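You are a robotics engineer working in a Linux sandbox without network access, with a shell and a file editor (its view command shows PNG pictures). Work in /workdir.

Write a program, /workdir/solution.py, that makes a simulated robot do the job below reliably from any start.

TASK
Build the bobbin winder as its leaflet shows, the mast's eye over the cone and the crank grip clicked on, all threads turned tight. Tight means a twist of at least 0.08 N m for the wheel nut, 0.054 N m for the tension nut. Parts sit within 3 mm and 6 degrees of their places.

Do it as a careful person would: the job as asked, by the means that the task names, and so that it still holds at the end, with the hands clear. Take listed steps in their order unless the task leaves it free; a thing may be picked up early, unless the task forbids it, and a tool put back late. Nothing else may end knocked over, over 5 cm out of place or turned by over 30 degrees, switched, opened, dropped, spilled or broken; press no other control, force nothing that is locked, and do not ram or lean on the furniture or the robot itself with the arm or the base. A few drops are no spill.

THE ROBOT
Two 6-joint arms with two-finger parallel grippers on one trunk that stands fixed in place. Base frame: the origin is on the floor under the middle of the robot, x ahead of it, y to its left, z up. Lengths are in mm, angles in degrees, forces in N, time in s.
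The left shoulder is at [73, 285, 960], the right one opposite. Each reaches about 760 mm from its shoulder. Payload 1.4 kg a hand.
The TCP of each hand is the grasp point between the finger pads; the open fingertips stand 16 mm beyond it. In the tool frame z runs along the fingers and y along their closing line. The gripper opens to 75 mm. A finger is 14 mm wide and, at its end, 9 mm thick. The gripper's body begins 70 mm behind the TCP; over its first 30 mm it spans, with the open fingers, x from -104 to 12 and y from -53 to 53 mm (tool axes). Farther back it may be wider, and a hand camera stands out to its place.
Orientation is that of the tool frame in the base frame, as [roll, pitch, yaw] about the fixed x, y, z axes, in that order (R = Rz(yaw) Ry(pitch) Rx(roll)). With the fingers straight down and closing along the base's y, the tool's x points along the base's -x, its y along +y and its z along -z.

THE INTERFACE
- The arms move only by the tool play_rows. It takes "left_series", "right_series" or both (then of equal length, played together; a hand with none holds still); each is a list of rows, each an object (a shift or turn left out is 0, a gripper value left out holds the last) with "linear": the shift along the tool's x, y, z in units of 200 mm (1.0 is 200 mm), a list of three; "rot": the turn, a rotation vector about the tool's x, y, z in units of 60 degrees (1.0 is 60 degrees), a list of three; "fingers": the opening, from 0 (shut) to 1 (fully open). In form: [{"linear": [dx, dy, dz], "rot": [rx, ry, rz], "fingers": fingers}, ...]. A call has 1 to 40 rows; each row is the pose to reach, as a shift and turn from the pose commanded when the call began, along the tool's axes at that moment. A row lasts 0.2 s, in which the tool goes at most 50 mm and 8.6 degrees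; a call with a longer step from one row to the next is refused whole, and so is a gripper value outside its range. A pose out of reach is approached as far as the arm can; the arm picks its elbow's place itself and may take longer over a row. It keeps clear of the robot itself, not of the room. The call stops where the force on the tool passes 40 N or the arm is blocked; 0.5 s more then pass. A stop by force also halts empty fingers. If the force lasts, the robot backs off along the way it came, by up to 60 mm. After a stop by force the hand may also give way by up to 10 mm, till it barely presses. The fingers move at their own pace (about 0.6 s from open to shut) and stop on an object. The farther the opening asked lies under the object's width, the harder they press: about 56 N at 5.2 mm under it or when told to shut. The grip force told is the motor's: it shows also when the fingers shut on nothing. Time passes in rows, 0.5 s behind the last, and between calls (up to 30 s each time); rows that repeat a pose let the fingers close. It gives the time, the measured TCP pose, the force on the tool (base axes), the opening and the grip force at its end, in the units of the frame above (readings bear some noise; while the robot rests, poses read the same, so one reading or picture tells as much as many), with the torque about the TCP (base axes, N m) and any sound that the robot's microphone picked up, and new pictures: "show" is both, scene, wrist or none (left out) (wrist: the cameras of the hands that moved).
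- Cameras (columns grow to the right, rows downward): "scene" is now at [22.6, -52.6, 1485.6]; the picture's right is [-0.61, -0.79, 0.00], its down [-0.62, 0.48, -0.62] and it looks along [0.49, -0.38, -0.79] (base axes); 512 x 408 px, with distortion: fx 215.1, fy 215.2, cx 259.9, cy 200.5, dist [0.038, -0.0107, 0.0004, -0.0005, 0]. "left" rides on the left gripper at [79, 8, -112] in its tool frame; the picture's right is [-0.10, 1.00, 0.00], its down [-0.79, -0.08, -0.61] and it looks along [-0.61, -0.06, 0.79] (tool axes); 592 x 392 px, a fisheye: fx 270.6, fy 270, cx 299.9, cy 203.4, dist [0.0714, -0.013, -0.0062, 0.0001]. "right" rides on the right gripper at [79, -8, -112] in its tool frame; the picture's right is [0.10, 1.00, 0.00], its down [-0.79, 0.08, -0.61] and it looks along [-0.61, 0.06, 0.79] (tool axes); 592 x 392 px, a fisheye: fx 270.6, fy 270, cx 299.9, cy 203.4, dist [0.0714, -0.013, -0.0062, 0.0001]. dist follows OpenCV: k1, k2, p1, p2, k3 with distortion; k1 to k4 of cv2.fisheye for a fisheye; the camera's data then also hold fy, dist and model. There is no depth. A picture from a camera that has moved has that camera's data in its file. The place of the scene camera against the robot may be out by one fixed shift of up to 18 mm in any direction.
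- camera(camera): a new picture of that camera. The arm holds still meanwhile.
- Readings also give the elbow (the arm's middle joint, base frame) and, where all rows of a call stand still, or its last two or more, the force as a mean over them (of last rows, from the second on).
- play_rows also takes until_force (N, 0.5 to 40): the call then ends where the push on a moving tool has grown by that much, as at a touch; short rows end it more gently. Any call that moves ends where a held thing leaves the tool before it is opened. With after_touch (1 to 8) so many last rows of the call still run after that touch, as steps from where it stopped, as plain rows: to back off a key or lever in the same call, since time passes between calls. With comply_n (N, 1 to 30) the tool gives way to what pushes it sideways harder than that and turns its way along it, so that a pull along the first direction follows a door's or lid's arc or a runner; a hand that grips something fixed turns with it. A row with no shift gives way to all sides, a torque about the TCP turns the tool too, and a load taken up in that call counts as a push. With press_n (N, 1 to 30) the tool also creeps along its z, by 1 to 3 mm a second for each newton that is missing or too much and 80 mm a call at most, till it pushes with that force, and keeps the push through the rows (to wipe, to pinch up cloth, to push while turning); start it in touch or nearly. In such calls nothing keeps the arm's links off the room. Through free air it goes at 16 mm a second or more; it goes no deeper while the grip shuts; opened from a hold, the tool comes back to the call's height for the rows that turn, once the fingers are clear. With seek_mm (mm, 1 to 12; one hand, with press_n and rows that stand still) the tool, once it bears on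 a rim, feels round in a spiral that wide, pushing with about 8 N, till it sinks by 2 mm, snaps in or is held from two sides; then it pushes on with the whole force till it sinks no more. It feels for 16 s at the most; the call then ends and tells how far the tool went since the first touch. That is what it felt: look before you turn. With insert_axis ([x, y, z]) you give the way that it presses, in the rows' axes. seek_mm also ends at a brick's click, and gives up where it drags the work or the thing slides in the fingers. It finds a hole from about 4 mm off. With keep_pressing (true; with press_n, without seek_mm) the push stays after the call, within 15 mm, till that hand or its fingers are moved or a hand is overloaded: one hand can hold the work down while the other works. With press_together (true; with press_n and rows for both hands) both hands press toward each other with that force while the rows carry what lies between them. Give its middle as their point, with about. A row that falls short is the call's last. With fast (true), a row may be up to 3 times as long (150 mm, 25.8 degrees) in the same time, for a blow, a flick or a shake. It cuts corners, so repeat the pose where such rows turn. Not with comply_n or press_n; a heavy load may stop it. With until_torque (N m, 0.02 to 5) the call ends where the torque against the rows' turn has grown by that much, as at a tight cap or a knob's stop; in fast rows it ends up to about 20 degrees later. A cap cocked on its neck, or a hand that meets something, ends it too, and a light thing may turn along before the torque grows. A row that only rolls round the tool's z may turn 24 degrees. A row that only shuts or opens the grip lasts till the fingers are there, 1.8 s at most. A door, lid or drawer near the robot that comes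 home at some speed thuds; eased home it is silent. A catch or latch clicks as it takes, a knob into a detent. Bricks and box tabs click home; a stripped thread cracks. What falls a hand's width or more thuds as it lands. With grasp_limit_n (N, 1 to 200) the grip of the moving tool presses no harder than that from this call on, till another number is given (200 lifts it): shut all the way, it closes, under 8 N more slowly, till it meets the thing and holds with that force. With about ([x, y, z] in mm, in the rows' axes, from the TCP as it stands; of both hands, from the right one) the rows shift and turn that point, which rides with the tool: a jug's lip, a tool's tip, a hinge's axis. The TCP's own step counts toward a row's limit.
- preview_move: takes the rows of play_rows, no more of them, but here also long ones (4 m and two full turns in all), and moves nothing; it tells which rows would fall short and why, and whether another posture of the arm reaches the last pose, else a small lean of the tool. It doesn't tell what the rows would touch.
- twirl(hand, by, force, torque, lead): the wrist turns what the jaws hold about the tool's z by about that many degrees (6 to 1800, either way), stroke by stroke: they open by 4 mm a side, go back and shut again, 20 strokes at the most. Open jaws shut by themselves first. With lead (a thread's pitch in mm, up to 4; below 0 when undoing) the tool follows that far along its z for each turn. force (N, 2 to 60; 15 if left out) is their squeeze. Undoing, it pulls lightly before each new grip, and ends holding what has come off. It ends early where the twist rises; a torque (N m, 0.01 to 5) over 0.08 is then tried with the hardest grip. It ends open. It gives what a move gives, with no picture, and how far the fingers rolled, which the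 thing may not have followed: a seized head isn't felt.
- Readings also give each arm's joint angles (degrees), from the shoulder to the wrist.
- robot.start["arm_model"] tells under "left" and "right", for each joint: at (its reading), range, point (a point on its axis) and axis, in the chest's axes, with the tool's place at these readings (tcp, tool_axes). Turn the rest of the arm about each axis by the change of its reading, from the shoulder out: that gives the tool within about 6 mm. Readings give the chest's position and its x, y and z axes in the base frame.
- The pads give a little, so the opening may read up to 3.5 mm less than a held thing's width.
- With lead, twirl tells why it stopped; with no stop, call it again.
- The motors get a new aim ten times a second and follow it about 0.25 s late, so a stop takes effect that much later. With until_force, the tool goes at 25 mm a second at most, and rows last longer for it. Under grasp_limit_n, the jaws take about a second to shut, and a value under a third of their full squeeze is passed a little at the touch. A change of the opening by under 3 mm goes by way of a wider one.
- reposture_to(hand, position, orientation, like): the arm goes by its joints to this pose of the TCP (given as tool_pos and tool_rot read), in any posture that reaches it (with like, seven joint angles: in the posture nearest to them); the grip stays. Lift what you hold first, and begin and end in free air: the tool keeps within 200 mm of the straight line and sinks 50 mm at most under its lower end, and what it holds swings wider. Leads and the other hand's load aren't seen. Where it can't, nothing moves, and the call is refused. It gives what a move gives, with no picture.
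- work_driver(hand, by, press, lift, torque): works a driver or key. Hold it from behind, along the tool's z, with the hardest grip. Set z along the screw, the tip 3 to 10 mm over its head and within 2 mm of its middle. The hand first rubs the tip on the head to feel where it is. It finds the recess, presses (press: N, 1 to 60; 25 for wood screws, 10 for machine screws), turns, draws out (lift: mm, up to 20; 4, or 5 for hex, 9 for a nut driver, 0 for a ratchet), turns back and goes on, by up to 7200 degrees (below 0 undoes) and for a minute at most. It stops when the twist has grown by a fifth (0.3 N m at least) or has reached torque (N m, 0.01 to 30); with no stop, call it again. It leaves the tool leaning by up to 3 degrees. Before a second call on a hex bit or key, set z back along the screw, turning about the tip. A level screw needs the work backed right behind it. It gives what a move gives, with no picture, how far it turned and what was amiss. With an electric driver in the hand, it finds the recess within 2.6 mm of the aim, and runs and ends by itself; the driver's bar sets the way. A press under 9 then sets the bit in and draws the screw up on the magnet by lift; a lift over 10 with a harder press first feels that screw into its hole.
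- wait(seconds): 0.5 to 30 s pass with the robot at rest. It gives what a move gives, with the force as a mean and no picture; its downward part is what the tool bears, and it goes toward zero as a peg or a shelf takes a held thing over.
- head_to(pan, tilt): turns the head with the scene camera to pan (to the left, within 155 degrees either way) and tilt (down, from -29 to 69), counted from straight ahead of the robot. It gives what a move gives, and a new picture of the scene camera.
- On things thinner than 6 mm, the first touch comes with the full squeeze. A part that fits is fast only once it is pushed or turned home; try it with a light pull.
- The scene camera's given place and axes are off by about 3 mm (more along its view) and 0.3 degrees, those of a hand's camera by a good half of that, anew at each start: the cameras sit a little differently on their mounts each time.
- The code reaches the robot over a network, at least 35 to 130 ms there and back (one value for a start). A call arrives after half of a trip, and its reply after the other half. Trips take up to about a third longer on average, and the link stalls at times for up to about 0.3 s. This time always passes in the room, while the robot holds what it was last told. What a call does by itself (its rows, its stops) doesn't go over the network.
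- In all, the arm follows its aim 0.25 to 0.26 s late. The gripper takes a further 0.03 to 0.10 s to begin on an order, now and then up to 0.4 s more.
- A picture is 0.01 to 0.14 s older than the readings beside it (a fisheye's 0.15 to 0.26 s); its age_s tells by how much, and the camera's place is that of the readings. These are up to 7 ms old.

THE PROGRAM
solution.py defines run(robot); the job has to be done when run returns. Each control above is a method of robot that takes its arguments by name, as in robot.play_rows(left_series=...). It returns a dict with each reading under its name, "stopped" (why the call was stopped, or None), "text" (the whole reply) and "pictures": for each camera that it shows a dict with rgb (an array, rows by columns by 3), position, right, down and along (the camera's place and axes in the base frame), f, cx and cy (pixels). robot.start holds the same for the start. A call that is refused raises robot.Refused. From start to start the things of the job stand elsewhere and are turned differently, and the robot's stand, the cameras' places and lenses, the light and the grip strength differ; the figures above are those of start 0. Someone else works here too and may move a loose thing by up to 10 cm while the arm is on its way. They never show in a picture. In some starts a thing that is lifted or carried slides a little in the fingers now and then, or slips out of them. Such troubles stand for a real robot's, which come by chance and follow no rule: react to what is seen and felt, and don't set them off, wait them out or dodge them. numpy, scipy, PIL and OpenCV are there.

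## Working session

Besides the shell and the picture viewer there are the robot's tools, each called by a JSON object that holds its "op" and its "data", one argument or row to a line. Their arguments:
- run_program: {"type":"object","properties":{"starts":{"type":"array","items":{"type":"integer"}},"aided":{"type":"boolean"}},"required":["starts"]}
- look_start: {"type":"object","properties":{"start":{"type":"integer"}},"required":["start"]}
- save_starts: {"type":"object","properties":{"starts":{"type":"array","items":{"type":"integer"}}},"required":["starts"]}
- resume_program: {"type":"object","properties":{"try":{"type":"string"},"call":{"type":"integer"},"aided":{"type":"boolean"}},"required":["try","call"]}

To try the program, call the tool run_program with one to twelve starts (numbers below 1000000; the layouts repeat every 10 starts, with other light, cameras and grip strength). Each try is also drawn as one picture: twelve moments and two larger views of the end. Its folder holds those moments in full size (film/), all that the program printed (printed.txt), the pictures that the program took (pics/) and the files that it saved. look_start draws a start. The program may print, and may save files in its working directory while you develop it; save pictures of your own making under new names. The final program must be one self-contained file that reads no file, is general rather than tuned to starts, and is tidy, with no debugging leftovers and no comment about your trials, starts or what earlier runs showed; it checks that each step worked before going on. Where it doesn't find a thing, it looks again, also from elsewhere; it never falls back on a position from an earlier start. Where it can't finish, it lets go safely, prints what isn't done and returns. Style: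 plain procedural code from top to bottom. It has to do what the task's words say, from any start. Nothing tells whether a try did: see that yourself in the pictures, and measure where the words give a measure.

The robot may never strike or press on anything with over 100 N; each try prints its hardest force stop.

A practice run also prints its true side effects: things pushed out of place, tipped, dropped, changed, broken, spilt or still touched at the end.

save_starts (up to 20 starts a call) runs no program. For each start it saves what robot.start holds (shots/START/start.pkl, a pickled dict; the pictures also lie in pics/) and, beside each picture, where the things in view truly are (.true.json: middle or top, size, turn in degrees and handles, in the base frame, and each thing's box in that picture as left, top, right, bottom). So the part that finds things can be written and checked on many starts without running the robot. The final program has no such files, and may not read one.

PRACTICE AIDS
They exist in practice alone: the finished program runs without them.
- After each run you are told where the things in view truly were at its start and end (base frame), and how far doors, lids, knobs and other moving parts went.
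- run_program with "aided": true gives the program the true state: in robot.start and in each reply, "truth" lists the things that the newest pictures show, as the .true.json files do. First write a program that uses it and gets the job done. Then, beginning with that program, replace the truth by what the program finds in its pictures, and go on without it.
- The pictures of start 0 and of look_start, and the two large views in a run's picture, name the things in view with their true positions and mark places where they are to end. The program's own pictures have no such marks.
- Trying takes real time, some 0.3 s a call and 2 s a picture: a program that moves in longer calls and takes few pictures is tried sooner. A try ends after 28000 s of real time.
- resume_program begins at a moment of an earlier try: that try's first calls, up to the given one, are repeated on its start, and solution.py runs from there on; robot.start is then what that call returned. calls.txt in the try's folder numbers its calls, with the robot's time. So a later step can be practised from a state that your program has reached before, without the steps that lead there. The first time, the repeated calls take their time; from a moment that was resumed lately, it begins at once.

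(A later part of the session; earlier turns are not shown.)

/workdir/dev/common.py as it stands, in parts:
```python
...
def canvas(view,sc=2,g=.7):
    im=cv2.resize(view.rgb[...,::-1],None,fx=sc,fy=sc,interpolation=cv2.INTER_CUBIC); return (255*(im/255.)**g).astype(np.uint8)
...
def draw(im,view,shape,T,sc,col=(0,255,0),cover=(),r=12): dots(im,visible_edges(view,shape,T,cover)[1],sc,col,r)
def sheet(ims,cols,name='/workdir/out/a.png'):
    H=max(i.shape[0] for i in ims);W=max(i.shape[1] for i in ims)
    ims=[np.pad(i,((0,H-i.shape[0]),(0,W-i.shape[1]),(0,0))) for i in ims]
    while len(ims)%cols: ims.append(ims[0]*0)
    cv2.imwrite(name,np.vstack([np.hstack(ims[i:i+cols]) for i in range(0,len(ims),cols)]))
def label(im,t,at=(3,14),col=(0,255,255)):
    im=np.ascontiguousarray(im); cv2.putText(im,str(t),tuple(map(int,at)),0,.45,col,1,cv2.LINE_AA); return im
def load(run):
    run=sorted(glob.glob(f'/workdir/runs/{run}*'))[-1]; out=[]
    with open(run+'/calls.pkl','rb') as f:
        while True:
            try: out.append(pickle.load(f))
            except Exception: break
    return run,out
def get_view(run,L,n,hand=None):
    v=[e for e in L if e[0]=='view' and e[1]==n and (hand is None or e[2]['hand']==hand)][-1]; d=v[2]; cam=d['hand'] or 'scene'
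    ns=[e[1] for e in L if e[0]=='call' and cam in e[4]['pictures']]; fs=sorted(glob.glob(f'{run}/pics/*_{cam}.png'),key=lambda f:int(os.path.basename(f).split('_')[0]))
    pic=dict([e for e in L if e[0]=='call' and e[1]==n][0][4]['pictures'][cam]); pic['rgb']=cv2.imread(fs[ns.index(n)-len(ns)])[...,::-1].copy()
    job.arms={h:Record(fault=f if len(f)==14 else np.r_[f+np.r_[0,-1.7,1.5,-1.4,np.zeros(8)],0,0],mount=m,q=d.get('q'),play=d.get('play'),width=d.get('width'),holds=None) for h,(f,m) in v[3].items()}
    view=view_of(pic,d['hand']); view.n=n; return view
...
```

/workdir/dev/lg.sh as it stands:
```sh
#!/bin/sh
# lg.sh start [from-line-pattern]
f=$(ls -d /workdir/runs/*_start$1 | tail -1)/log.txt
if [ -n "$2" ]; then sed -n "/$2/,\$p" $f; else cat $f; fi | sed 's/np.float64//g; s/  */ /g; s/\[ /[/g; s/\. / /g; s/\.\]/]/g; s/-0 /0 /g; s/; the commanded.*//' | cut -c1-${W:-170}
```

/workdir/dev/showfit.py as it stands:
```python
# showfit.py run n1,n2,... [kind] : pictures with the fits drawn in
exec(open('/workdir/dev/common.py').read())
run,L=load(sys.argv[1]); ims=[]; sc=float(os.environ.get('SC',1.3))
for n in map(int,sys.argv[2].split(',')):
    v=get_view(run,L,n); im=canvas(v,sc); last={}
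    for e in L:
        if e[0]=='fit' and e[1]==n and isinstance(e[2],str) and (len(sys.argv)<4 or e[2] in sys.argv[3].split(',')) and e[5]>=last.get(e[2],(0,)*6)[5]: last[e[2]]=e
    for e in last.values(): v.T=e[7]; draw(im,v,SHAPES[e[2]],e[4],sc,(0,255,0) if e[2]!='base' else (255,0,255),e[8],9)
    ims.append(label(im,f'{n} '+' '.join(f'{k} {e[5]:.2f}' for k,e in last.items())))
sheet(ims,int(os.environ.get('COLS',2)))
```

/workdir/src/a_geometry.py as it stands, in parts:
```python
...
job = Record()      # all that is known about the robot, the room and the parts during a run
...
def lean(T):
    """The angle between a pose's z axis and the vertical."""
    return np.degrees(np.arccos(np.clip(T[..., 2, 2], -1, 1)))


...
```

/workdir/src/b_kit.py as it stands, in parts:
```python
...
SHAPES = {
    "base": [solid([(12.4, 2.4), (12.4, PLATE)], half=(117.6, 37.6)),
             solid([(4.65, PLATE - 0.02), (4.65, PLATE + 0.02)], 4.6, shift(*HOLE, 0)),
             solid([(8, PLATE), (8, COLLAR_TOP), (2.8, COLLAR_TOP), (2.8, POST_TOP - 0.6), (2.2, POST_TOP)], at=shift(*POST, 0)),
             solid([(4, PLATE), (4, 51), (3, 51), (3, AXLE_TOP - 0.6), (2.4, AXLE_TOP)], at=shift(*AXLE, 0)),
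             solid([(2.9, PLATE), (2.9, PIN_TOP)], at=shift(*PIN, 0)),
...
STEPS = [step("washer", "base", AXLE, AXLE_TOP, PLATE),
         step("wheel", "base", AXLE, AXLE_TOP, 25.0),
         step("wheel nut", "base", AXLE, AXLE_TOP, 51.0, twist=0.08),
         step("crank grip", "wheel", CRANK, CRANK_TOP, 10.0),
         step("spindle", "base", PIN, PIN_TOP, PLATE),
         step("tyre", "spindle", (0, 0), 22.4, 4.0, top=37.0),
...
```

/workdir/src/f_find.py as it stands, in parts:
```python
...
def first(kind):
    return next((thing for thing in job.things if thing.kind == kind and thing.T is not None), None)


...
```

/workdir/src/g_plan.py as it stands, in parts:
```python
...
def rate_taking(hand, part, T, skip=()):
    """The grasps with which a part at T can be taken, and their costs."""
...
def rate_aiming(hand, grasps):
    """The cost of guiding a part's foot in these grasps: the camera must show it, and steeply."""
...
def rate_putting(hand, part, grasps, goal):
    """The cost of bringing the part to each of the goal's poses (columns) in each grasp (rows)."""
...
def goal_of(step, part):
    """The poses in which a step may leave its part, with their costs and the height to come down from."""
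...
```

```bash
cd /workdir; for s in 50 57 53; do echo == $s; dev/lg.sh $s "CHECKPOINT survey" | grep -v "^ \|^Trace" | tail -n +2 | cut -c1-160 | grep -v " see "; done
```

```text
== 50
[63 256] STEP 0 washer 0
[65 266] pick washer right tilt 25 at [0 4 15]
[76 285] picked w 20.1 sc 0.7 slip [0 0 0 0.1 0.1 -0.1] err [2.3 -0.1 -1.3 0 1 ]
[78 290] near [0.1 0.9 16.6] true [-0.2 1.8 16.5 0 -10 ] lean 0.1 slip [0.1 0.1 -0.2] sc 0.67 0.75 F [-2 0 -0]
[80 292] near [0.5 0.8 6 ] true [0.7 1.7 5.5 0 -10 ] lean 0.2 slip [0 0.1 -0.1] sc 0.68 0.76 F [0 0 -0]
[82 295] touch [-0.1 -0.8 -6.4] true [-0.5 -0.2 -6.5 1 -10 ] lean 0.5 slip [0 0.1 -0.1] sc 0.81 0.75 F [3 -1 -0]
[83 295] touch [-0.1 -1 -6.6] true [-0.5 -0.2 -6.5 1 -10 ] lean 0.4 slip [0 0.1 -0.1] sc 0.83 0.74 F [3 -1 -0]
[88 302] touch [-0.2 -0.1 -34.4] true [-0.4 0.8 -34.5 1 -10 ] lean 0.2 slip [0.1 0.1 -0.2] sc 0.73 0.65 F [-1 -1 4]
[91 307] touch [0.1 0.1 -34.3] true [-0.4 0.8 -34.5 0 -10 ] lean 0.3 slip [0 0.1 -0.1] sc 0.73 0.68 F [-3 -1 4]
[94 312] touch [0.1 0.1 -34.3] true [-0.4 0.8 -34.5 0 -10 ] lean 0.7 slip [0 0.1 -0.2] sc 0.74 0.67 F [0 -1 3]
[98 317] mounted washer 0.73 86 [52 0 20.5] lean 0.5
[98 317] seated True true [-0.4 0.8 20.5 0 -10 ]
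[98 317] CHECKPOINT washer
[98 317] STEP 1 wheel 0
[100 322] pick wheel right tilt 50 at [2 7 29]
[119 358] picked w 24.1 sc 0.53 slip [-0.5 0 0 0 -0.3 0.4] err [-0.2 3.1 0.1 1 -160 ]
[121 364] near [1.5 -5.3 10.4] true [0.8 -5.4 10 2 -66 ] lean 1.5 slip [-0.1 0 0.4] sc 0.5 0.59 F [-1 2 0]
[123 367] near [0.4 -3.5 0.6] true [0.1 -3.3 1 1 -66 ] lean 0.7 slip [-0.1 -0.1 0.4] sc 0.5 0.57 F [0 -1 -0]
[125 370] touch [0 0 -10.7] true [-0.5 -0.2 -10 1 -65 ] lean 0.3 slip [-0.1 -0.1 0.4] sc 0.45 0.63 F [0 1 -0]
[126 370] touch [0 0.1 -10.7] true [-0.5 -0.2 -10 1 -65 ] lean 0.3 slip [-0.1 -0.2 0.4] sc 0.45 0.62 F [0 1 -0]
[130 376] touch [-0.3 0.1 -32.3] true [-0.5 -0.2 -32 1 -65 ] lean 0.3 slip [0 0 0.4] sc 0.51 0.58 F [-4 0 5]
[134 380] mounted wheel 0.76 578 [51.9 -0.1 24.8] lean 0.3
[134 380] seated True true [-0.5 -0.2 25 0 -65 ]
[134 380] CHECKPOINT wheel
[136 386] pick crank grip right tilt 10 at [-2 0 34]
[143 397] picked w 14.8 sc 0.78 slip [0.1 0.2 0 0.5 -0.1 0.4] err [1.1 0.9 -0.4 1 -159 ]
[143 397] yaw 50.0
[143 397] CHECKPOINT held
[145 400] near [1.3 -1.7 17 ] true [0.6 -1.9 17.2 0 169 ] lean 0.2 slip [0.4 -0.1 0.4] sc 0.78 0.71 F [-1 0 0]
[147 403] near [2.4 -0.2 4.4] true [2 -0.9 4.2 0 169 ] lean 0.4 slip [0.6 -0.2 0.4] sc 0.81 0.7 F [0 0 1]
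[147 403] HOOK 0 (0, 0) side [-0.93 -0.36 0 ] tilt 10 toolx [-0.78 -0.6 ]
[150 409] touch [-2.7 -1.1 0.3] true [-6.1 -2.3 -0.1 12 168 ] lean 11.6 slip [0.4 -0.2 0.4] sc 0.81 0.61 F [-1 -1 3]
[152 412] touch [-2.1 1 0.7] true [-5.9 -0.2 0 12 168 ] lean 11.7 slip [0.5 -0.2 0.4] sc 0.75 0.74 F [0 0 2]
[154 414] touch [0.3 1.6 0.8] true [0.2 1.2 0.8 0 169 ] lean 0.3 slip [0.5 -0.1 0.4] sc 0.83 0.71 F [-1 1 3]
[156 418] touch [0.4 2.2 0.6] true [0.2 2.4 0.7 0 169 ] lean 0.2 slip [0.6 -0.1 0.4] sc 0.83 0.73 F [2 0 5]
[157 418] touch [0.1 2.3 0.6] true [0.1 2.6 0.7 0 169 ] lean 0.4 slip [0.5 -0.1 0.4] sc 0.86 0.72 F [2 0 5]
[161 424] near [-0.2 0.7 3.7] true [-0.7 0.9 3.8 1 169 ] lean 0.5 slip [0.6 -0.1 0.4] sc 0.82 0.7 F [-1 -1 -0]
[161 424] HOOK 1 (0, 0) side [0.92 0.4 0 ] tilt 10 toolx [-0.78 -0.6 ]
[161 424] Traceback (most recent call last):
<run_path>.Trouble: the right arm can't reach that far

[161 424] END cpu 176.57
== 57
[51 161] pick mast right tilt 7 at [4 -8 127]
[64 206] picked w 2.2 sc 0.69 slip [-0.2 0.3 -0.1 -0.4 -0.5 0.1] err [1.2 2.4 -1 92 131 ]
[71 220] laid mast [288 -570 746] err [1.4 1 0.9 92 -102 ]
[75 230] pick mast right tilt 42 at [4 -5 64]
[85 269] picked w 2.3 sc 0.46 slip [0.5 0 0.2 0.3 1.5 0.4] err [1.7 -1 0.1 92 -102 ]
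[85 269] yaw 90.0
[85 269] CHECKPOINT held
[88 282] near [4 -1.2 13.6] true [4.4 0.4 13.8 2 87 ] lean 0.5 slip [0.2 1 0.2] sc 0.35 0.79 F [-2 0 0]
[90 288] near [-0.1 1.7 3.9] true [0.2 3.4 4.4 1 88 ] lean 0.7 slip [0.5 0.9 0.2] sc 0.37 0.79 F [0 -1 0]
[90 288] HOOK 0 (0, 0) side [0.71 0.71 0 ] tilt -50 toolx [-0.49 -0.42]
[93 294] touch [-1 -1.5 1.9] true [-0.6 -0.3 2 12 89 ] lean 12.6 slip [0.2 1.2 0.3] sc 0.37 0.79 F [-1 0 4]
[95 297] touch [6.7 -0.8 1.1] true [7.2 1.1 2 11 89 ] lean 11.6 slip [0.3 1.1 0.2] sc 0.38 0.81 F [0 1 4]
[97 300] touch [6 0.1 0.2] true [6.1 2 0.9 2 88 ] lean 0.4 slip [0.3 1.6 0.5] sc 0.31 0.78 F [0 1 3]
[99 306] touch [5.5 0.3 0.1] true [6.3 2.3 1 2 88 ] lean 0.5 slip [0.4 1.1 0.3] sc 0.29 0.78 F [0 0 3]
[100 306] touch [5.4 0.2 0.1] true [6.3 2.3 1 2 88 ] lean 0.5 slip [0.4 1.1 0.3] sc 0.3 0.78 F [0 0 3]
[104 316] near [-1.2 1.9 3.1] true [-0.8 3.1 4.5 2 88 ] lean 0.8 slip [0.2 1.4 0.4] sc 0.38 0.64 F [-1 -1 1]
[104 316] HOOK 1 (0, 0) side [-0.71 -0.71 0 ] tilt -49 toolx [-0.5 -0.41]
[107 321] touch [2.6 3.5 -0.4] true [3 4.3 0.8 13 89 ] lean 12.5 slip [0.1 1.6 0.4] sc 0.3 0.57 F [0 -1 4]
[109 326] touch [-2.7 0.3 -0.7] true [-2.6 1.7 -0.1 13 88 ] lean 12.2 slip [0.2 1 0.3] sc 0.32 0.77 F [-1 -1 2]
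[111 330] touch [-2.2 -0.5 -6.5] true [-1.8 1.7 -5.3 1 88 ] lean 1.5 slip [0.4 0.3 0.1] sc 0.37 0.79 F [0 -2 0]
[113 333] touch [0.4 1.2 -9.7] true [2.4 4.4 -8.3 1 90 ] lean 2.1 slip [0.2 -0.3 -0.2] sc 0.38 0.76 F [1 -2 0]
[114 333] touch [0.6 1.2 -9.8] true [2.5 4.3 -8.3 1 90 ] lean 2.1 slip [0.2 -0.5 -0.2] sc 0.38 0.76 F [1 -2 0]
[118 339] near [0.8 1.6 -0.6] true [4 5.6 6 2 91 ] lean 1.5 slip [0 0 0] sc 0.43 0.76 F [1 -1 0]
[118 339] HOOK 2 (0, 0) side [-0.71 0.71 0 ] tilt -50 toolx [-0.48 -0.43]
[121 352] touch [-3.3 6.8 -6.2] true [2.1 9.4 0.5 2 91 ] lean 2.3 slip [0.3 1 0.3] sc 0.48 0.56 F [-1 -1 3]
[125 358] near [-0.1 2 3 ] true [3.1 4.6 10.5 1 91 ] lean 1.0 slip [0.2 0.8 0.2] sc 0.45 0.59 F [0 0 2]
[125 358] HOOK 3 (0, 0) side [0.71 -0.71 0 ] tilt -49 toolx [-0.5 -0.42]
[128 368] touch [3.1 0.7 -5.5] true [6.3 4.8 1.5 1 91 ] lean 1.2 slip [-0.5 1.1 0.4] sc 0.41 0.78 F [0 0 2]
[132 374] near [0.8 2.9 3.6] true [4.4 6.1 10.1 1 91 ] lean 1.7 slip [0.1 1.4 0.4] sc 0.44 0.78 F [0 -1 0]
[132 374] HOOK 4 (1.3, 0) side [0.71 0.71 0 ] tilt -49 toolx [-0.49 -0.44]
[135 385] touch [6.7 4.7 -5.4] true [10.4 8.2 1.5 1 92 ] lean 1.6 slip [0.2 1.1 0.3] sc 0.45 0.78 F [0 0 1]
[139 391] near [0.2 1.7 2.8] true [4 4.5 10.4 2 91 ] lean 0.7 slip [0.4 1 0.2] sc 0.46 0.56 F [1 0 0]
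[139 391] HOOK 5 (0, 1.3) side [-0.71 -0.71 0 ] tilt -49 toolx [-0.5 -0.42]
[142 401] touch [0.8 2 -12.7] true [4.5 5.8 -6 2 90 ] lean 2.7 slip [0.2 -0.3 -0.1] sc 0.32 0.81 F [2 -2 0]
[146 409] near [-7 -4.6 7.7] true [-6.5 -2.5 11.9 3 91 ] lean 9.7 slip [0 0 0] sc 0.44 0.75 F [-1 -1 -0]
[146 409] HOOK 6 (-1.3, 0) side [-0.71 0.71 0 ] tilt -49 toolx [-0.49 -0.44]
[149 422] touch [-2.3 17.6 -24.3] true [-1.1 18.3 -14.1 10 91 ] lean 5.1 slip [0 0 -0] sc 0.42 0.67 F [-1 1 -0]
[153 430] near [-1.6 2 2.9] true [0.4 3.5 14.4 7 91 ] lean 0.8 slip [0.5 0.2 0.1] sc 0.39 0.67 F [0 0 1]
[153 430] HOOK 7 (0, -1.3) side [0.71 -0.71 0 ] tilt -39 toolx [-0.6 -0.49]
[156 440] touch [2.7 12.2 -18.4] true [3.7 13.4 -7.3 10 91 ] lean 4.0 slip [0.5 0.2 0.1] sc 0.37 0.72 F [0 0 -0]
[158 444] END cpu 202.02
== 53
[55 186] pick mast right tilt 26 at [1 -8 54]
[65 228] TROUBLE the fingers missed the mast
[71 238] FIND AGAIN mast
[75 248] find mast True 2 [-1.4 -4.5 1.9 92 -33 ]
[75 248] pick mast right tilt 20 at [0 -8 54]
[87 285] picked w 2.3 sc 0.55 slip [0 0.1 -0.4 0.5 0 0 ] err [0.2 -1.1 4.6 92 -34 ]
[94 296] laid mast [274 -376 746] err [0.2 -0.9 0.9 92 -19 ]
[98 303] pick mast right tilt -23 at [4 -7 60]
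[108 322] picked w 2.3 sc 0.85 slip [-0.3 0.3 0.1 0.6 0.2 0.3] err [2.2 1.3 -3.1 92 -20 ]
[108 322] yaw 0.0
[108 322] CHECKPOINT held
[111 336] near [-0.9 1.2 13.9] true [1.6 -1.1 14.1 0 -1 ] lean 0.5 slip [0.7 0.3 0.4] sc 0.75 0.56 F [0 0 1]
[113 339] near [2.2 -1.5 3.3] true [4.1 -2.5 3.8 1 -1 ] lean 0.7 slip [0.7 0.3 0.4] sc 0.78 0.53 F [1 0 1]
[113 339] HOOK 0 (0, 0) side [0.71 0.71 0 ] tilt 69 toolx [0.17 -0.31]
[116 346] Traceback (most recent call last):
<run_path>.Trouble: the base isn't where it was

[116 346] END cpu 177.23
```

```bash
cd /workdir; for s in 52 54 51; do echo == $s; dev/lg.sh $s | grep -v "^ \|^Trace" | grep -v "find [a-z ]* True" | cut -c1-140 | head -40; done
```

```text
== 52
[44 102] left [-0.6 -1.5 1.3 -0.6 1.3 2.4 -0.2 0.1 0.3 0 -0.9 2.7 0 -0.2] 10
[44 102] right [-0.4 -2 2 0.4 0.1 -4.1 0 0.1 0 0.2 -1.1 -1.6 -0.2 -0.3] 7
[44 102] base off [0 0 -0.37 -0.56 1.27 0 ] wall 586.0
[51 185] CHECKPOINT survey
[51 185] STEP 0 washer 0
[53 195] see washer inspect sc 0.89 col 0.93 moved [-0.2 -0.6 1 ]
[53 195] pick washer left tilt 25 at [4 0 15]
[55 201] see washer pick sc 0.73 col 0.79 moved [1.2 -0.1 0.9]
[59 209] see washer pick sc 0.69 col 0.74 moved [-0.7 0.4 -0.1]
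[62 213] picked w 20.3 sc 0.67 slip [0 0.3 0 -0.1 0.1 0.1] err [-0.5 -0.9 -0.7 0 176 ]
[64 216] near [1.4 -0.5 15.3] true [0.5 -1.3 15.5 0 -161 ] lean 0.1 slip [-0.1 0.1 0.1] sc 0.68 0.65 F [-1 1 -0]
[66 219] near [0.4 -0.8 4 ] true [-0.3 -1.9 3.5 1 -160 ] lean 0.1 slip [-0.2 0.1 0.2] sc 0.74 0.69 F [1 0 1]
[68 222] touch [1.6 -0.2 -7.1] true [0.5 -1.3 -7.5 1 -160 ] lean 0.1 slip [-0.2 0 0.2] sc 0.69 0.57 F [0 0 0]
[69 222] touch [1.4 -0.2 -7.3] true [0.5 -1.3 -7.5 1 -160 ] lean 0.0 slip [-0.2 0 0.2] sc 0.7 0.61 F [0 0 0]
[74 230] touch [0.8 -0.3 -35.2] true [0.5 -1.3 -35.5 1 -160 ] lean 0.1 slip [-0.1 0 0.1] sc 0.76 0.62 F [-2 0 8]
[78 234] mounted washer 0.75 86 [52.2 -0.3 20 ] lean 0.3
[78 234] seated True true [0.5 -1.3 20.5 0 -160 ]
[78 234] CHECKPOINT washer
[78 234] STEP 1 wheel 0
[80 239] see wheel inspect sc 0.76 col 0.85 moved [0.7 -0.2 -0.2]
[80 239] see wheel inspect sc 0.76 col 0.84 moved [0.1 0 -0.2]
[80 239] pick wheel left tilt 50 at [7 0 29]
[82 242] see wheel pick sc 0.76 col 0.69 moved [-0.3 -0.2 -0.3]
[86 251] see wheel pick sc 0.59 col 0.6 moved [1.9 2 -0.2]
[90 259] see wheel pick sc 0.47 col 0.61 moved [-0.8 -2.6 -0.2]
[94 267] see wheel pick sc 0.63 col 0.59 moved [0.7 2.6 -0.1]
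[100 278] picked w 24.6 sc 0.63 slip [-0.1 -0.2 -0.4 0.1 0.1 -0.1] err [1.5 0.1 -0.3 1 87 ]
[102 285] near [2.3 2.1 11.6] true [2.2 1.4 12 1 -170 ] lean 0.9 slip [0 -0.1 -0.2] sc 0.56 0.68 F [0 0 0]
[104 288] near [0.5 3.2 2.4] true [0.1 2.3 3 1 -171 ] lean 0.7 slip [-0.1 0.1 -0.2] sc 0.58 0.7 F [0 1 -0]
[106 292] touch [1.7 -0.6 -5.6] true [1.9 -1.4 -5 1 -170 ] lean 0.5 slip [0 0.1 -0.2] sc 0.58 0.66 F [-2 0 2]
[107 292] touch [1.7 -0.5 -5.6] true [1.9 -1.4 -5 1 -170 ] lean 0.5 slip [0 0.1 -0.2] sc 0.59 0.67 F [-2 0 2]
[109 294] touch [0.6 -1.6 -5.6] true [1.1 -2 -5 0 -170 ] lean 0.2 slip [0 0.1 -0.1] sc 0.59 0.7 F [-2 -2 5]
[112 300] touch [-0.2 -1.8 -5.5] true [-0.3 -1.9 -5 0 -171 ] lean 0.7 slip [0.1 0.1 -0.1] sc 0.58 0.7 F [0 -2 3]
[115 306] touch [-0.5 -1.8 -5.6] true [-0.3 -1.9 -5 1 -171 ] lean 0.9 slip [0 0 -0.2] sc 0.57 0.71 F [-1 -3 3]
[118 311] touch [-0.6 -1.8 -5.5] true [-0.3 -1.9 -5 0 -171 ] lean 0.7 slip [0 0 -0.2] sc 0.55 0.68 F [-2 -2 4]
[121 316] touch [-0.6 -1.9 -5.5] true [-0.3 -1.9 -5 0 -171 ] lean 0.8 slip [0 0 -0.2] sc 0.55 0.71 F [-1 -2 3]
[124 322] touch [-0.5 -1.9 -5.6] true [-0.3 -1.9 -5 1 -171 ] lean 1.0 slip [0 -0.1 -0.2] sc 0.53 0.7 F [0 -1 3]
[124 322] TROUBLE the wheel is stuck over its seat
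[132 339] laid wheel [637 -39 740] err [-0.6 -0.5 0 0 84 ]
[132 339] STEP 1 wheel 1
== 54
[44 101] left [1.2 -0.9 1.3 -0.5 0.4 1.1 -0.1 -0.1 0.3 0.9 0.7 3.6 0.1 -0.9] 9
[44 101] right [1.2 -0.9 0.7 -2.8 0.3 -1 0 0 -0.3 -0.1 1.6 0.7 -0.3 -0.9] 7
[44 101] base off [0 0 1.57 -7.59 8.08 0 ] wall 590.0
[46 122] CHECKPOINT survey
[46 122] STEP 0 washer 0
[49 160] see washer inspect sc 0.83 col 0.93 moved [-0.2 0.4 1.1]
[49 160] pick washer left tilt 25 at [4 0 15]
[51 166] see washer pick sc 0.73 col 0.8 moved [1.9 -0.4 1.2]
[54 172] see washer pick sc 0.75 col 0.77 moved [-0.5 1.5 -0.6]
[57 175] picked w 20.6 sc 0.73 slip [0 0.5 0 0 0 -0.1] err [1.9 -0.5 -0.1 0 3 ]
[59 179] near [-1.7 -1.5 15.8] true [-0.9 -1.6 16.5 0 30 ] lean 0.3 slip [0.1 0.1 -0.1] sc 0.69 0.61 F [-2 -1 -0]
[61 182] near [-1.3 -0.4 5.5] true [-1 -0.2 5.5 1 30 ] lean 0.4 slip [0 0.1 -0.1] sc 0.73 0.63 F [0 0 -1]
[63 185] touch [-0.1 0 -8.1] true [-0.3 -0.8 -7.5 1 30 ] lean 0.2 slip [-0.1 0 0 ] sc 0.78 0.62 F [0 -1 1]
[64 185] touch [-0.1 0 -8.1] true [-0.3 -0.8 -7.5 1 30 ] lean 0.3 slip [-0.1 0 0 ] sc 0.73 0.64 F [0 -1 1]
[69 192] touch [0.6 0.5 -35 ] true [0.4 -0.1 -34.5 0 30 ] lean 0.5 slip [0 0 -0.2] sc 0.65 0.6 F [-2 0 3]
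[73 197] mounted washer 0.67 86 [51.9 0 20.6] lean 0.4
[73 197] seated True true [0.4 -0.1 20.5 0 30 ]
[73 197] CHECKPOINT washer
[73 197] STEP 1 wheel 0
[75 202] see wheel inspect sc 0.75 col 0.85 moved [-0.8 -0.3 0 ]
[75 202] see wheel inspect sc 0.71 col 0.85 moved [-0.1 -0.1 0 ]
[77 206] see mast inspect sc 0.52 col 0.91 moved [-4.3 -2.7 -1.3]
[80 218] see mast inspect sc 0.45 col 0.93 moved [-2.2 4.9 0.6]
[80 218] pick mast right tilt 49 at [-44 -20 158]
[82 233] see mast pick sc 0.34 col 0.88 moved [-3.6 2.4 1.2]
[82 233] TROUBLE the mast isn't where it was
[84 236] STEP 1 wheel 1
[87 247] see wheel inspect sc 0.71 col 0.85 moved [0.5 -0.1 0.3]
[87 247] see wheel inspect sc 0.7 col 0.86 moved [0.1 0 0.2]
[89 251] see mast inspect sc 0.52 col 0.92 moved [-0.3 -1.6 0.9]
[92 263] see mast inspect sc 0.44 col 0.94 moved [2.1 -0.1 1.7]
[92 263] pick mast right tilt 48 at [-44 -20 158]
[94 277] see mast pick sc 0.4 col 0.94 moved [-4.5 3.4 0.9]
[94 277] TROUBLE the mast isn't where it was
[96 280] CHECKPOINT wheel
[98 285] see crank grip inspect sc 0.79 col 0.89 moved [-0.1 -0.7 0.8]
[98 285] pick crank grip right tilt 35 at [-5 -1 34]
[100 288] see crank grip pick sc 0.77 col 0.89 moved [-0.4 0 0.3]
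[102 292] see crank grip pick sc 0.71 col 0.88 moved [-0.2 0.2 0.1]
[105 295] picked w 15.1 sc 0.62 slip [0 0 0 0 0 0] err [2.3 -3.7 0.4 1 -127 ]
== 51
[45 109] left [-0.2 -0.6 0.6 -4.4 -2.9 -1.2 -0.2 0.1 0.2 1.2 -0.1 1.2 0.5 -1.1] 8
[45 109] right [-1.2 -2.3 1.4 -2 -0.9 -3.6 -0.2 0.1 -0.1 -1.6 -0.1 0 -0.5 0.1] 7
[45 109] base off [0 0 -1.34 18.89 0.73 0 ] wall 590.0
[53 186] CHECKPOINT survey
[55 205] see mast inspect sc 0.7 col 0.72 moved [0.3 -0.2 -1.7]
[57 209] see mast inspect sc 0.38 col 0.96 moved [3.6 4.3 -2 ]
[57 209] FIND AGAIN mast
[60 219] TROUBLE no hand can bring the mast to its place
[62 229] TROUBLE no hand can look at that place
[64 233] TROUBLE no hand can look at that place
[66 237] Traceback (most recent call last):
UnboundLocalError: cannot access local variable 'hand' where it is not associated with a value

[66 237] END cpu 110.86
```

```bash
cd /workdir; cat dev/plantest.py; cat dev/topview.py | head -30; dev/lg.sh 52 "STEP 1 wheel 1" | grep -v "^ " | head -22 | cut -c1-140
```

```text
exec(open('/workdir/dev/common.py').read())
S={**pickle.load(open('out/state30.pkl','rb')),**pickle.load(open('out/state35.pkl','rb'))}
def tl(T): return int(round(180-lean(T)))
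def desc(p,T): return f"{p.hand[0]}{p.cost:.0f} t{tl(T@p.grasp)}/{tl(p.to@p.grasp)}" if p.cost<1e4 else 'inf'
for s in map(int,sys.argv[1:]):
    t0=time.time(); job.things,bench,leaflet,wall,fm=S[s]; job.base=job.things[0]; job.unknown=[]; job.sightings=[]; set_room(bench,leaflet,wall,7.)
    job.arms={h:Record(fault=USUAL_FAULT,mount=m,holds=None) for h,(f,m) in fm.items()}; txt=''
    for st in STEPS:
        part=next(t for t in job.things if t.kind==st.kind and t.seat is None); txt+=f' | {st.kind}:'
        for it in range(5):
            goal=goal_of(st,part); h=hindrance(part)
            if h: 
                d=plan_detour(h,None); txt+=f' ASIDE {h.kind} '+(desc(d,h.T) if d else 'NONE')
                if d: h.T=d.to; continue
            p=rate_carrying(part,part.T,goal)[0]
            if p.cost>40 and part.seat is None:
                d=plan_detour(part,goal)
                if d and d.cost+d.onward+5<p.cost: txt+=f' ({p.cost:.0f}) VIA '+desc(d,part.T); part.T=d.to; continue
            txt+=' '+desc(p,part.T); part.T=p.to; part.seat=inv(job.base.T)@p.to
            if st.twist and p.cost<1e4:
                c=rate_putting(p.hand,part,p.grasp[None],goal)[0]; txt+=f' range{10*(c<c.min()+25).sum()}'
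            if st.kind=='mast' and abs(heading(part.seat[:3,0]))>5: txt+=f' yaw{heading(part.seat[:3,0]):.0f}'; continue
            break
    print(s,f'{time.time()-t0:.0f}s',txt,flush=True)
exec(open('/workdir/dev/common.py').read())
def topview(size=620,sc=.95,extra=()):
    im=np.full((size,size,3),255,np.uint8); c=apply(job.bench,(-170,-310,0))
    def px(p): p=np.asarray(p); return np.round(np.stack([size/2-(p[...,1]-c[1])*sc,size/2-(p[...,0]-c[0])*sc],-1)).astype(np.int32)
    def poly(s,col,th):
        cen,out=circuit(s,3); pts=np.vstack([apply(s.T,cen+r*out+z*UP) for r,z in zip(s.r,s.z)]); cv2.polylines(im,[cv2.convexHull(px(pts))],True,col,th,cv2.LINE_AA)
    for s,pad in job.room[1:]: poly(s,(150,150,150),1)
    for t in job.things:
        if t.T is not None:
            for s in placed(t.shape,t.T): poly(s,(0,0,200) if t.kind=='mast' else (0,0,0),1)
            cv2.putText(im,t.kind,tuple(px(t.T[:3,3])+[8,-8]),0,.35,(200,0,0),1,cv2.LINE_AA)
    for h in HANDS:
        for r in (500,600,700): cv2.circle(im,tuple(px(shoulder(h))),int(r*sc),(0,200,0) if h=='left' else (0,180,255),1,cv2.LINE_AA)
    for m,r in extra:
        for a,b in zip(m,r): cv2.circle(im,tuple(px(a)),int(b*sc),(200,0,200),1,cv2.LINE_AA)
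    return im
def setup(s):
    S={**pickle.load(open('out/state30.pkl','rb')),**pickle.load(open('out/state35.pkl','rb'))}
    job.things,bench,leaflet,wall,fm=S[s]; job.base=job.things[0]; job.unknown=[]; job.sightings=[]; set_room(bench,leaflet,wall,7.)
    job.arms={h:Record(fault=USUAL_FAULT,mount=m,holds=None) for h,(f,m) in fm.items()}
if __name__=='__main__' and sys.argv[0].endswith('topview.py'):
    ims=[]
    for s in map(int,sys.argv[1:]): setup(s); ims.append(label(topview(),s,col=(0,0,0)))
    sheet(ims,2)
[132 339] STEP 1 wheel 1
[134 341] see wheel inspect sc 0.77 col 0.81 moved [0.7 -0.5 -0.1]
[134 341] see wheel inspect sc 0.77 col 0.81 moved [0.1 -0.1 -0.1]
[134 341] pick wheel left tilt 45 at [6 1 29]
[136 344] see wheel pick sc 0.75 col 0.72 moved [0.2 0.1 0.5]
[140 353] see wheel pick sc 0.69 col 0.57 moved [1.2 2 -1 ]
[142 356] see wheel pick sc 0.75 col 0.57 moved [-0.7 -2 0.2]
[146 364] see wheel pick sc 0.69 col 0.55 moved [1.6 2.4 -0.5]
[152 375] picked w 24.3 sc 0.69 slip [-0.4 -0.3 -0.7 0 -0.2 0.1] err [0.3 0.8 -0.1 1 84 ]
[154 382] near [0.9 1.5 11.9] true [1.4 0.8 11 1 -170 ] lean 0.8 slip [0.2 -0.1 0 ] sc 0.75 0.65 F [-2 1 -1]
[156 385] near [1.2 4.8 2.7] true [1.7 3.6 2 1 -171 ] lean 1.0 slip [0.1 -0.2 0 ] sc 0.74 0.65 F [0 0 -1]
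[158 389] touch [1.2 0.3 -5.2] true [1.3 -0.6 -5 1 -170 ] lean 0.9 slip [0.1 -0.2 0 ] sc 0.71 0.67 F [-1 0 2]
[159 389] touch [1.2 0.3 -5.2] true [1.3 -0.6 -5 1 -170 ] lean 0.8 slip [0.1 -0.2 0 ] sc 0.72 0.67 F [-1 0 2]
[161 392] touch [1.2 -0.4 -5.2] true [1.1 -2 -5 1 -170 ] lean 0.6 slip [0.1 -0.2 0 ] sc 0.74 0.66 F [-1 -2 3]
[164 397] touch [0 -1.2 -5.3] true [0.3 -2.7 -5 1 -171 ] lean 0.8 slip [0.1 -0.1 0 ] sc 0.71 0.69 F [-1 -1 3]
[167 403] touch [-0.3 -1.1 -5.2] true [-0.3 -1.9 -5 0 -171 ] lean 0.6 slip [0.2 -0.2 0 ] sc 0.73 0.67 F [1 -2 3]
[170 408] touch [-0.6 -1.2 -5.2] true [-0.3 -1.9 -5 0 -171 ] lean 0.6 slip [0.2 -0.2 0 ] sc 0.74 0.68 F [0 -2 3]
[173 413] touch [-0.5 -1.1 -5.2] true [-0.3 -1.9 -5 0 -171 ] lean 0.4 slip [0.2 -0.2 0 ] sc 0.73 0.68 F [1 -2 4]
[176 418] touch [-0.8 -1.1 -5.2] true [-0.3 -1.9 -5 0 -171 ] lean 0.5 slip [0.2 -0.2 0 ] sc 0.73 0.68 F [0 -2 2]
[176 418] TROUBLE the wheel is stuck over its seat
[184 436] laid wheel [580 -124 740] err [-1.9 -0.5 0 0 84 ]
[184 436] CHECKPOINT wheel
```

```bash
cd /workdir; SC=1.0 COLS=3 python dev/showfit.py 023_start54 77,80,82 mast && cp out/a.png out/b1.png; SC=1.0 COLS=3 python dev/showfit.py 023_start51 55,57,59 mast && cp out/a.png out/b2.png;  SC=1.0 COLS=3 python dev/showfit.py 023_start53 111,116,63 mast,base && cp out/a.png out/b3.png; python -c "
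import cv2,numpy as np
cv2.imwrite('out/a.png',np.vstack([cv2.imread(f'out/b{i}.png') for i in (1,2,3)]))" && echo ok
```

```text
Traceback (most recent call last):
  File "/workdir/dev/showfit.py", line 5, in <module>
    v=get_view(run,L,n); im=canvas(v,sc); last={}
  File "<string>", line 25, in get_view
IndexError: list index out of range
Traceback (most recent call last):
  File "/workdir/dev/showfit.py", line 5, in <module>
    v=get_view(run,L,n); im=canvas(v,sc); last={}
  File "<string>", line 25, in get_view
IndexError: list index out of range
[ WARN:0@0.031] global loadsave.cpp:275 findDecoder imread_('out/b2.png'): can't open/read file: check file path/integrity
[ WARN:0@0.031] global loadsave.cpp:275 findDecoder imread_('out/b3.png'): can't open/read file: check file path/integrity
Traceback (most recent call last):
  File "<string>", line 3, in <module>
    cv2.imwrite('out/a.png',np.vstack([cv2.imread(f'out/b{i}.png') for i in (1,2,3)]))
                            ~~~~~~~~~^^^^^^^^^^^^^^^^^^^^^^^^^^^^^^^^^^^^^^^^^^^^^^^^
ValueError: all the input arrays must have same number of dimensions, but the array at index 0 has 3 dimension(s) and the array at index 1 has 2 dimension(s)
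```

```bash
cd /workdir; cat > dev/showfit.py <<'E'
# showfit.py run:n1,n2 [run:n...] [kinds=a,b] : pictures with the fits drawn in
exec(open('/workdir/dev/common.py').read())
ims=[]; sc=float(os.environ.get('SC',0.85)); kinds=[a[6:].replace('_',' ').split(',') for a in sys.argv if a.startswith('kinds=')]
for arg in [a for a in sys.argv[1:] if ':' in a]:
    run,L=load(arg.split(':')[0])
    for n in map(int,arg.split(':')[1].split(',')):
        n=max(e[1] for e in L if e[0]=='view' and e[1]<=n); v=get_view(run,L,n); im=canvas(v,sc); last={}
        for e in L:
            if e[0]=='fit' and e[1]==n and isinstance(e[2],str) and (not kinds or e[2] in kinds[0]) and e[5]>=last.get(e[2],(0,)*6)[5]: last[e[2]]=e
        for e in last.values(): v.T=e[7]; draw(im,v,SHAPES[e[2]],e[4],sc,(0,255,0) if e[2]!='base' else (255,0,255),e[8],7)
        ims.append(label(im,f'{run[-3:]} {n} '+' '.join(f'{k} {e[5]:.2f}' for k,e in last.items())))
sheet(ims,int(os.environ.get('COLS',3))); print('ok')
E
python dev/showfit.py 023_start54:77,80,82 023_start51:55,57,59 023_start53:111,116,63 kinds=mast,base
```

```text
ok
```

View /workdir/out/a.png

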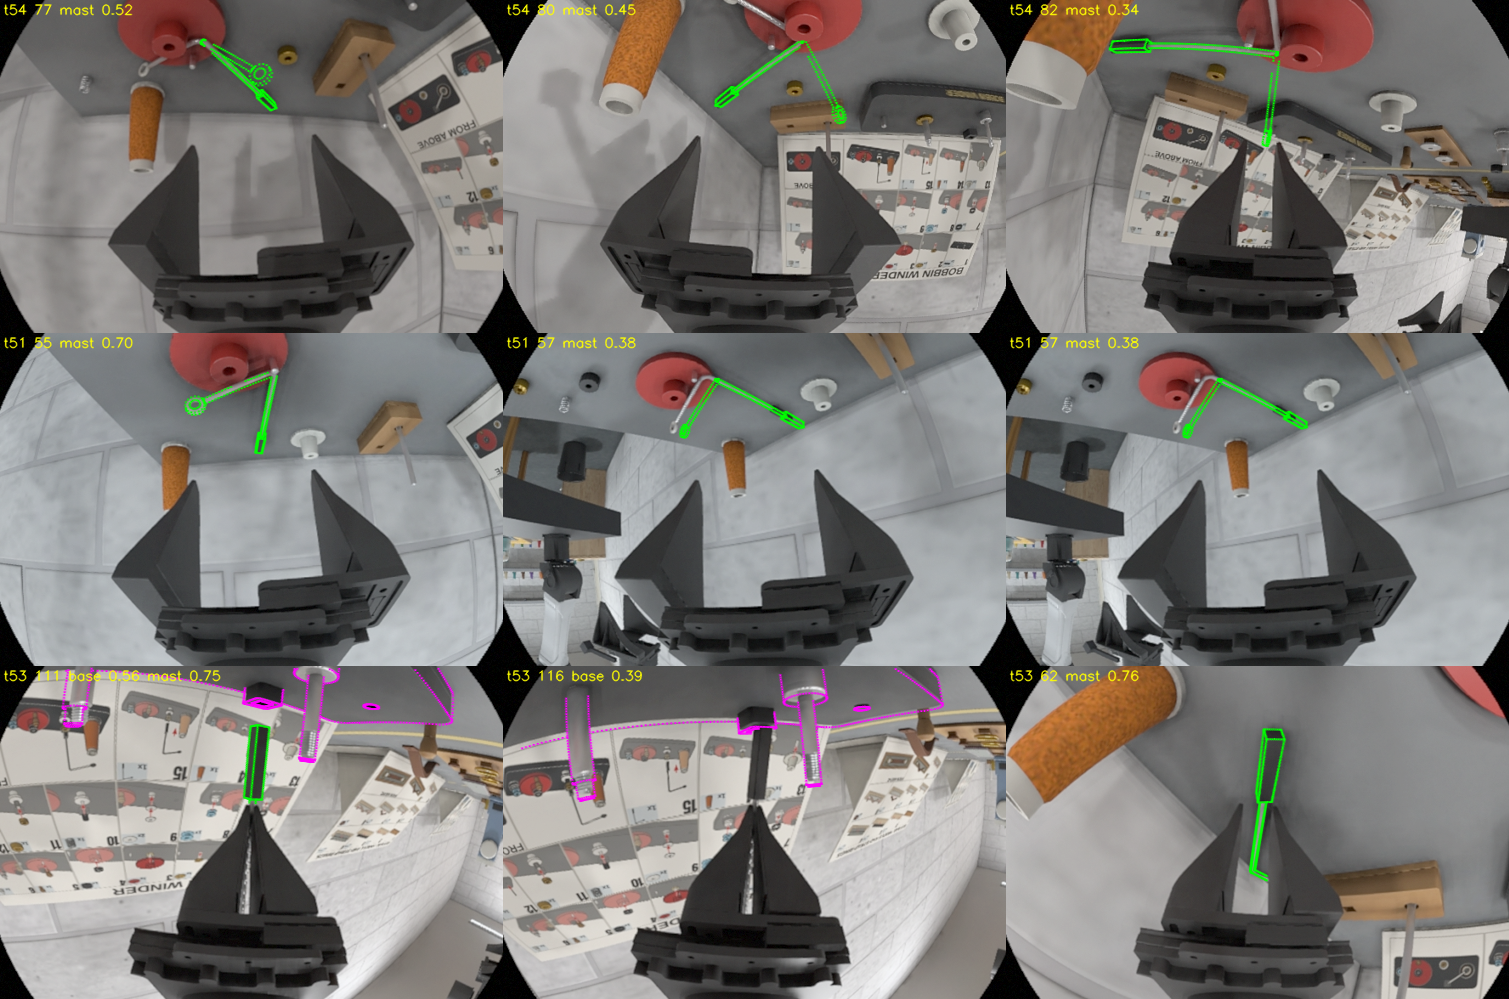

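```bash
cd /workdir; SC=1.25 COLS=2 python dev/showfit.py 023_start57:90,93,114 023_start50:152 kinds=mast,base,crank_grip,wheel; cat > /tmp/p.py <<'E'
exec(open('/workdir/dev/common.py').read())
st,_=pickle.load(open(glob.glob('runs/023_start50/ckpt_98.pkl')[0],'rb')); vars(job).update(st)
for t in job.things: t.shape=SHAPES[t.kind]
part=first('wheel'); goal=goal_of(STEPS[1],part); hand='right'
g,c=rate_taking(hand,part,part.T); p=rate_putting(hand,part,g,goal); a=rate_aiming(hand,g)
t=np.round((180-lean(part.T@g))*np.sign(-(part.T@g)[:,2,0]))
for tt in np.unique(t):
    m=t==tt; tot=c[m]+p[m].min(1); i=np.argmin(tot); print(tt,m.sum(),'take',c[m][i].round(1),'put',(p[m].min(1)[i]-a[m][i]).round(1),'aim',a[m][i].round(1))
E
python /tmp/p.py
```

```text
ok
-30.0 1 take 163.6 put 4.1 aim 0.4
40.0 1 take 101.0 put 0.3 aim 4.2
45.0 5 take 15.5 put 0.3 aim 7.1
50.0 5 take 18.2 put 0.4 aim 11.7
55.0 3 take 58.4 put 1.7 aim 19.2
```

```bash
cd /workdir; ls; wc -l src/* dev/*; ls runs | tail -20; df -h . | tail -1
```

```text
__pycache__
dev
out
pics
runs
shots
solution.py
src
start0
     97 src/a_geometry.py
     75 src/b_kit.py
    395 src/c_arm.py
    315 src/d_see.py
    248 src/e_room.py
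    260 src/f_find.py
    200 src/g_plan.py
    373 src/h_handle.py
      0 dev/__pycache__
     66 dev/aid.py
     12 dev/aims.py
     19 dev/base0.py
     12 dev/bias.py
      5 dev/build.sh
     33 dev/cal1.py
     21 dev/cal2.py
     29 dev/cal3.py
     28 dev/cal4.py
     12 dev/closeups.py
     71 dev/common.py
     15 dev/crops.py
     13 dev/data.py
     16 dev/dimbase.py
     63 dev/dimfit.py
     19 dev/dims.py
     18 dev/dims2.py
     25 dev/dims3.py
     17 dev/dims4.py
     41 dev/exp1.py
     18 dev/exp10.py
     17 dev/exp2.py
     17 dev/exp3.py
     27 dev/exp4.py
     16 dev/exp5.py
     17 dev/exp6.py
      5 dev/exp7.py
     21 dev/exp8.py
     23 dev/exp9.py
     18 dev/findtest.py
     20 dev/fing.py
     47 dev/fing2.py
      9 dev/fing3.py
     19 dev/fits.py
     20 dev/hist.py
     52 dev/hook.py
     12 dev/joints.py
     23 dev/jplot.py
     25 dev/kin.py
     22 dev/lag.py
     15 dev/layouts.py
     13 dev/leaf.py
      4 dev/lg.sh
     56 dev/lib0.py
     15 dev/maps.py
     22 dev/masts.py
     18 dev/mont.py
     13 dev/moves.py
    113 dev/old_handle.py
     40 dev/parts0.py
     24 dev/plantest.py
     10 dev/put.py
     22 dev/reach.py
     19 dev/resid.py
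     23 dev/resid2.py
     15 dev/room0.py
     15 dev/show5.py
     11 dev/show5b.py
     12 dev/showfit.py
      7 dev/showparts.py
      8 dev/showtag.py
      6 dev/sub.py
     24 dev/topview.py
     94 dev/vis.py
   3525 total
015_start40
015_start43
015_start47
016_start40
016_start43
017_start40
017_start43
018_start40
018_start43
018_start47
019_start40
020_start47
021_start47
022_start47
023_start50
023_start51
023_start52
023_start53
023_start54
023_start57
/dev/vda        252G  2.0G   80G   3% /wc: dev/__pycache__: Is a directory
```

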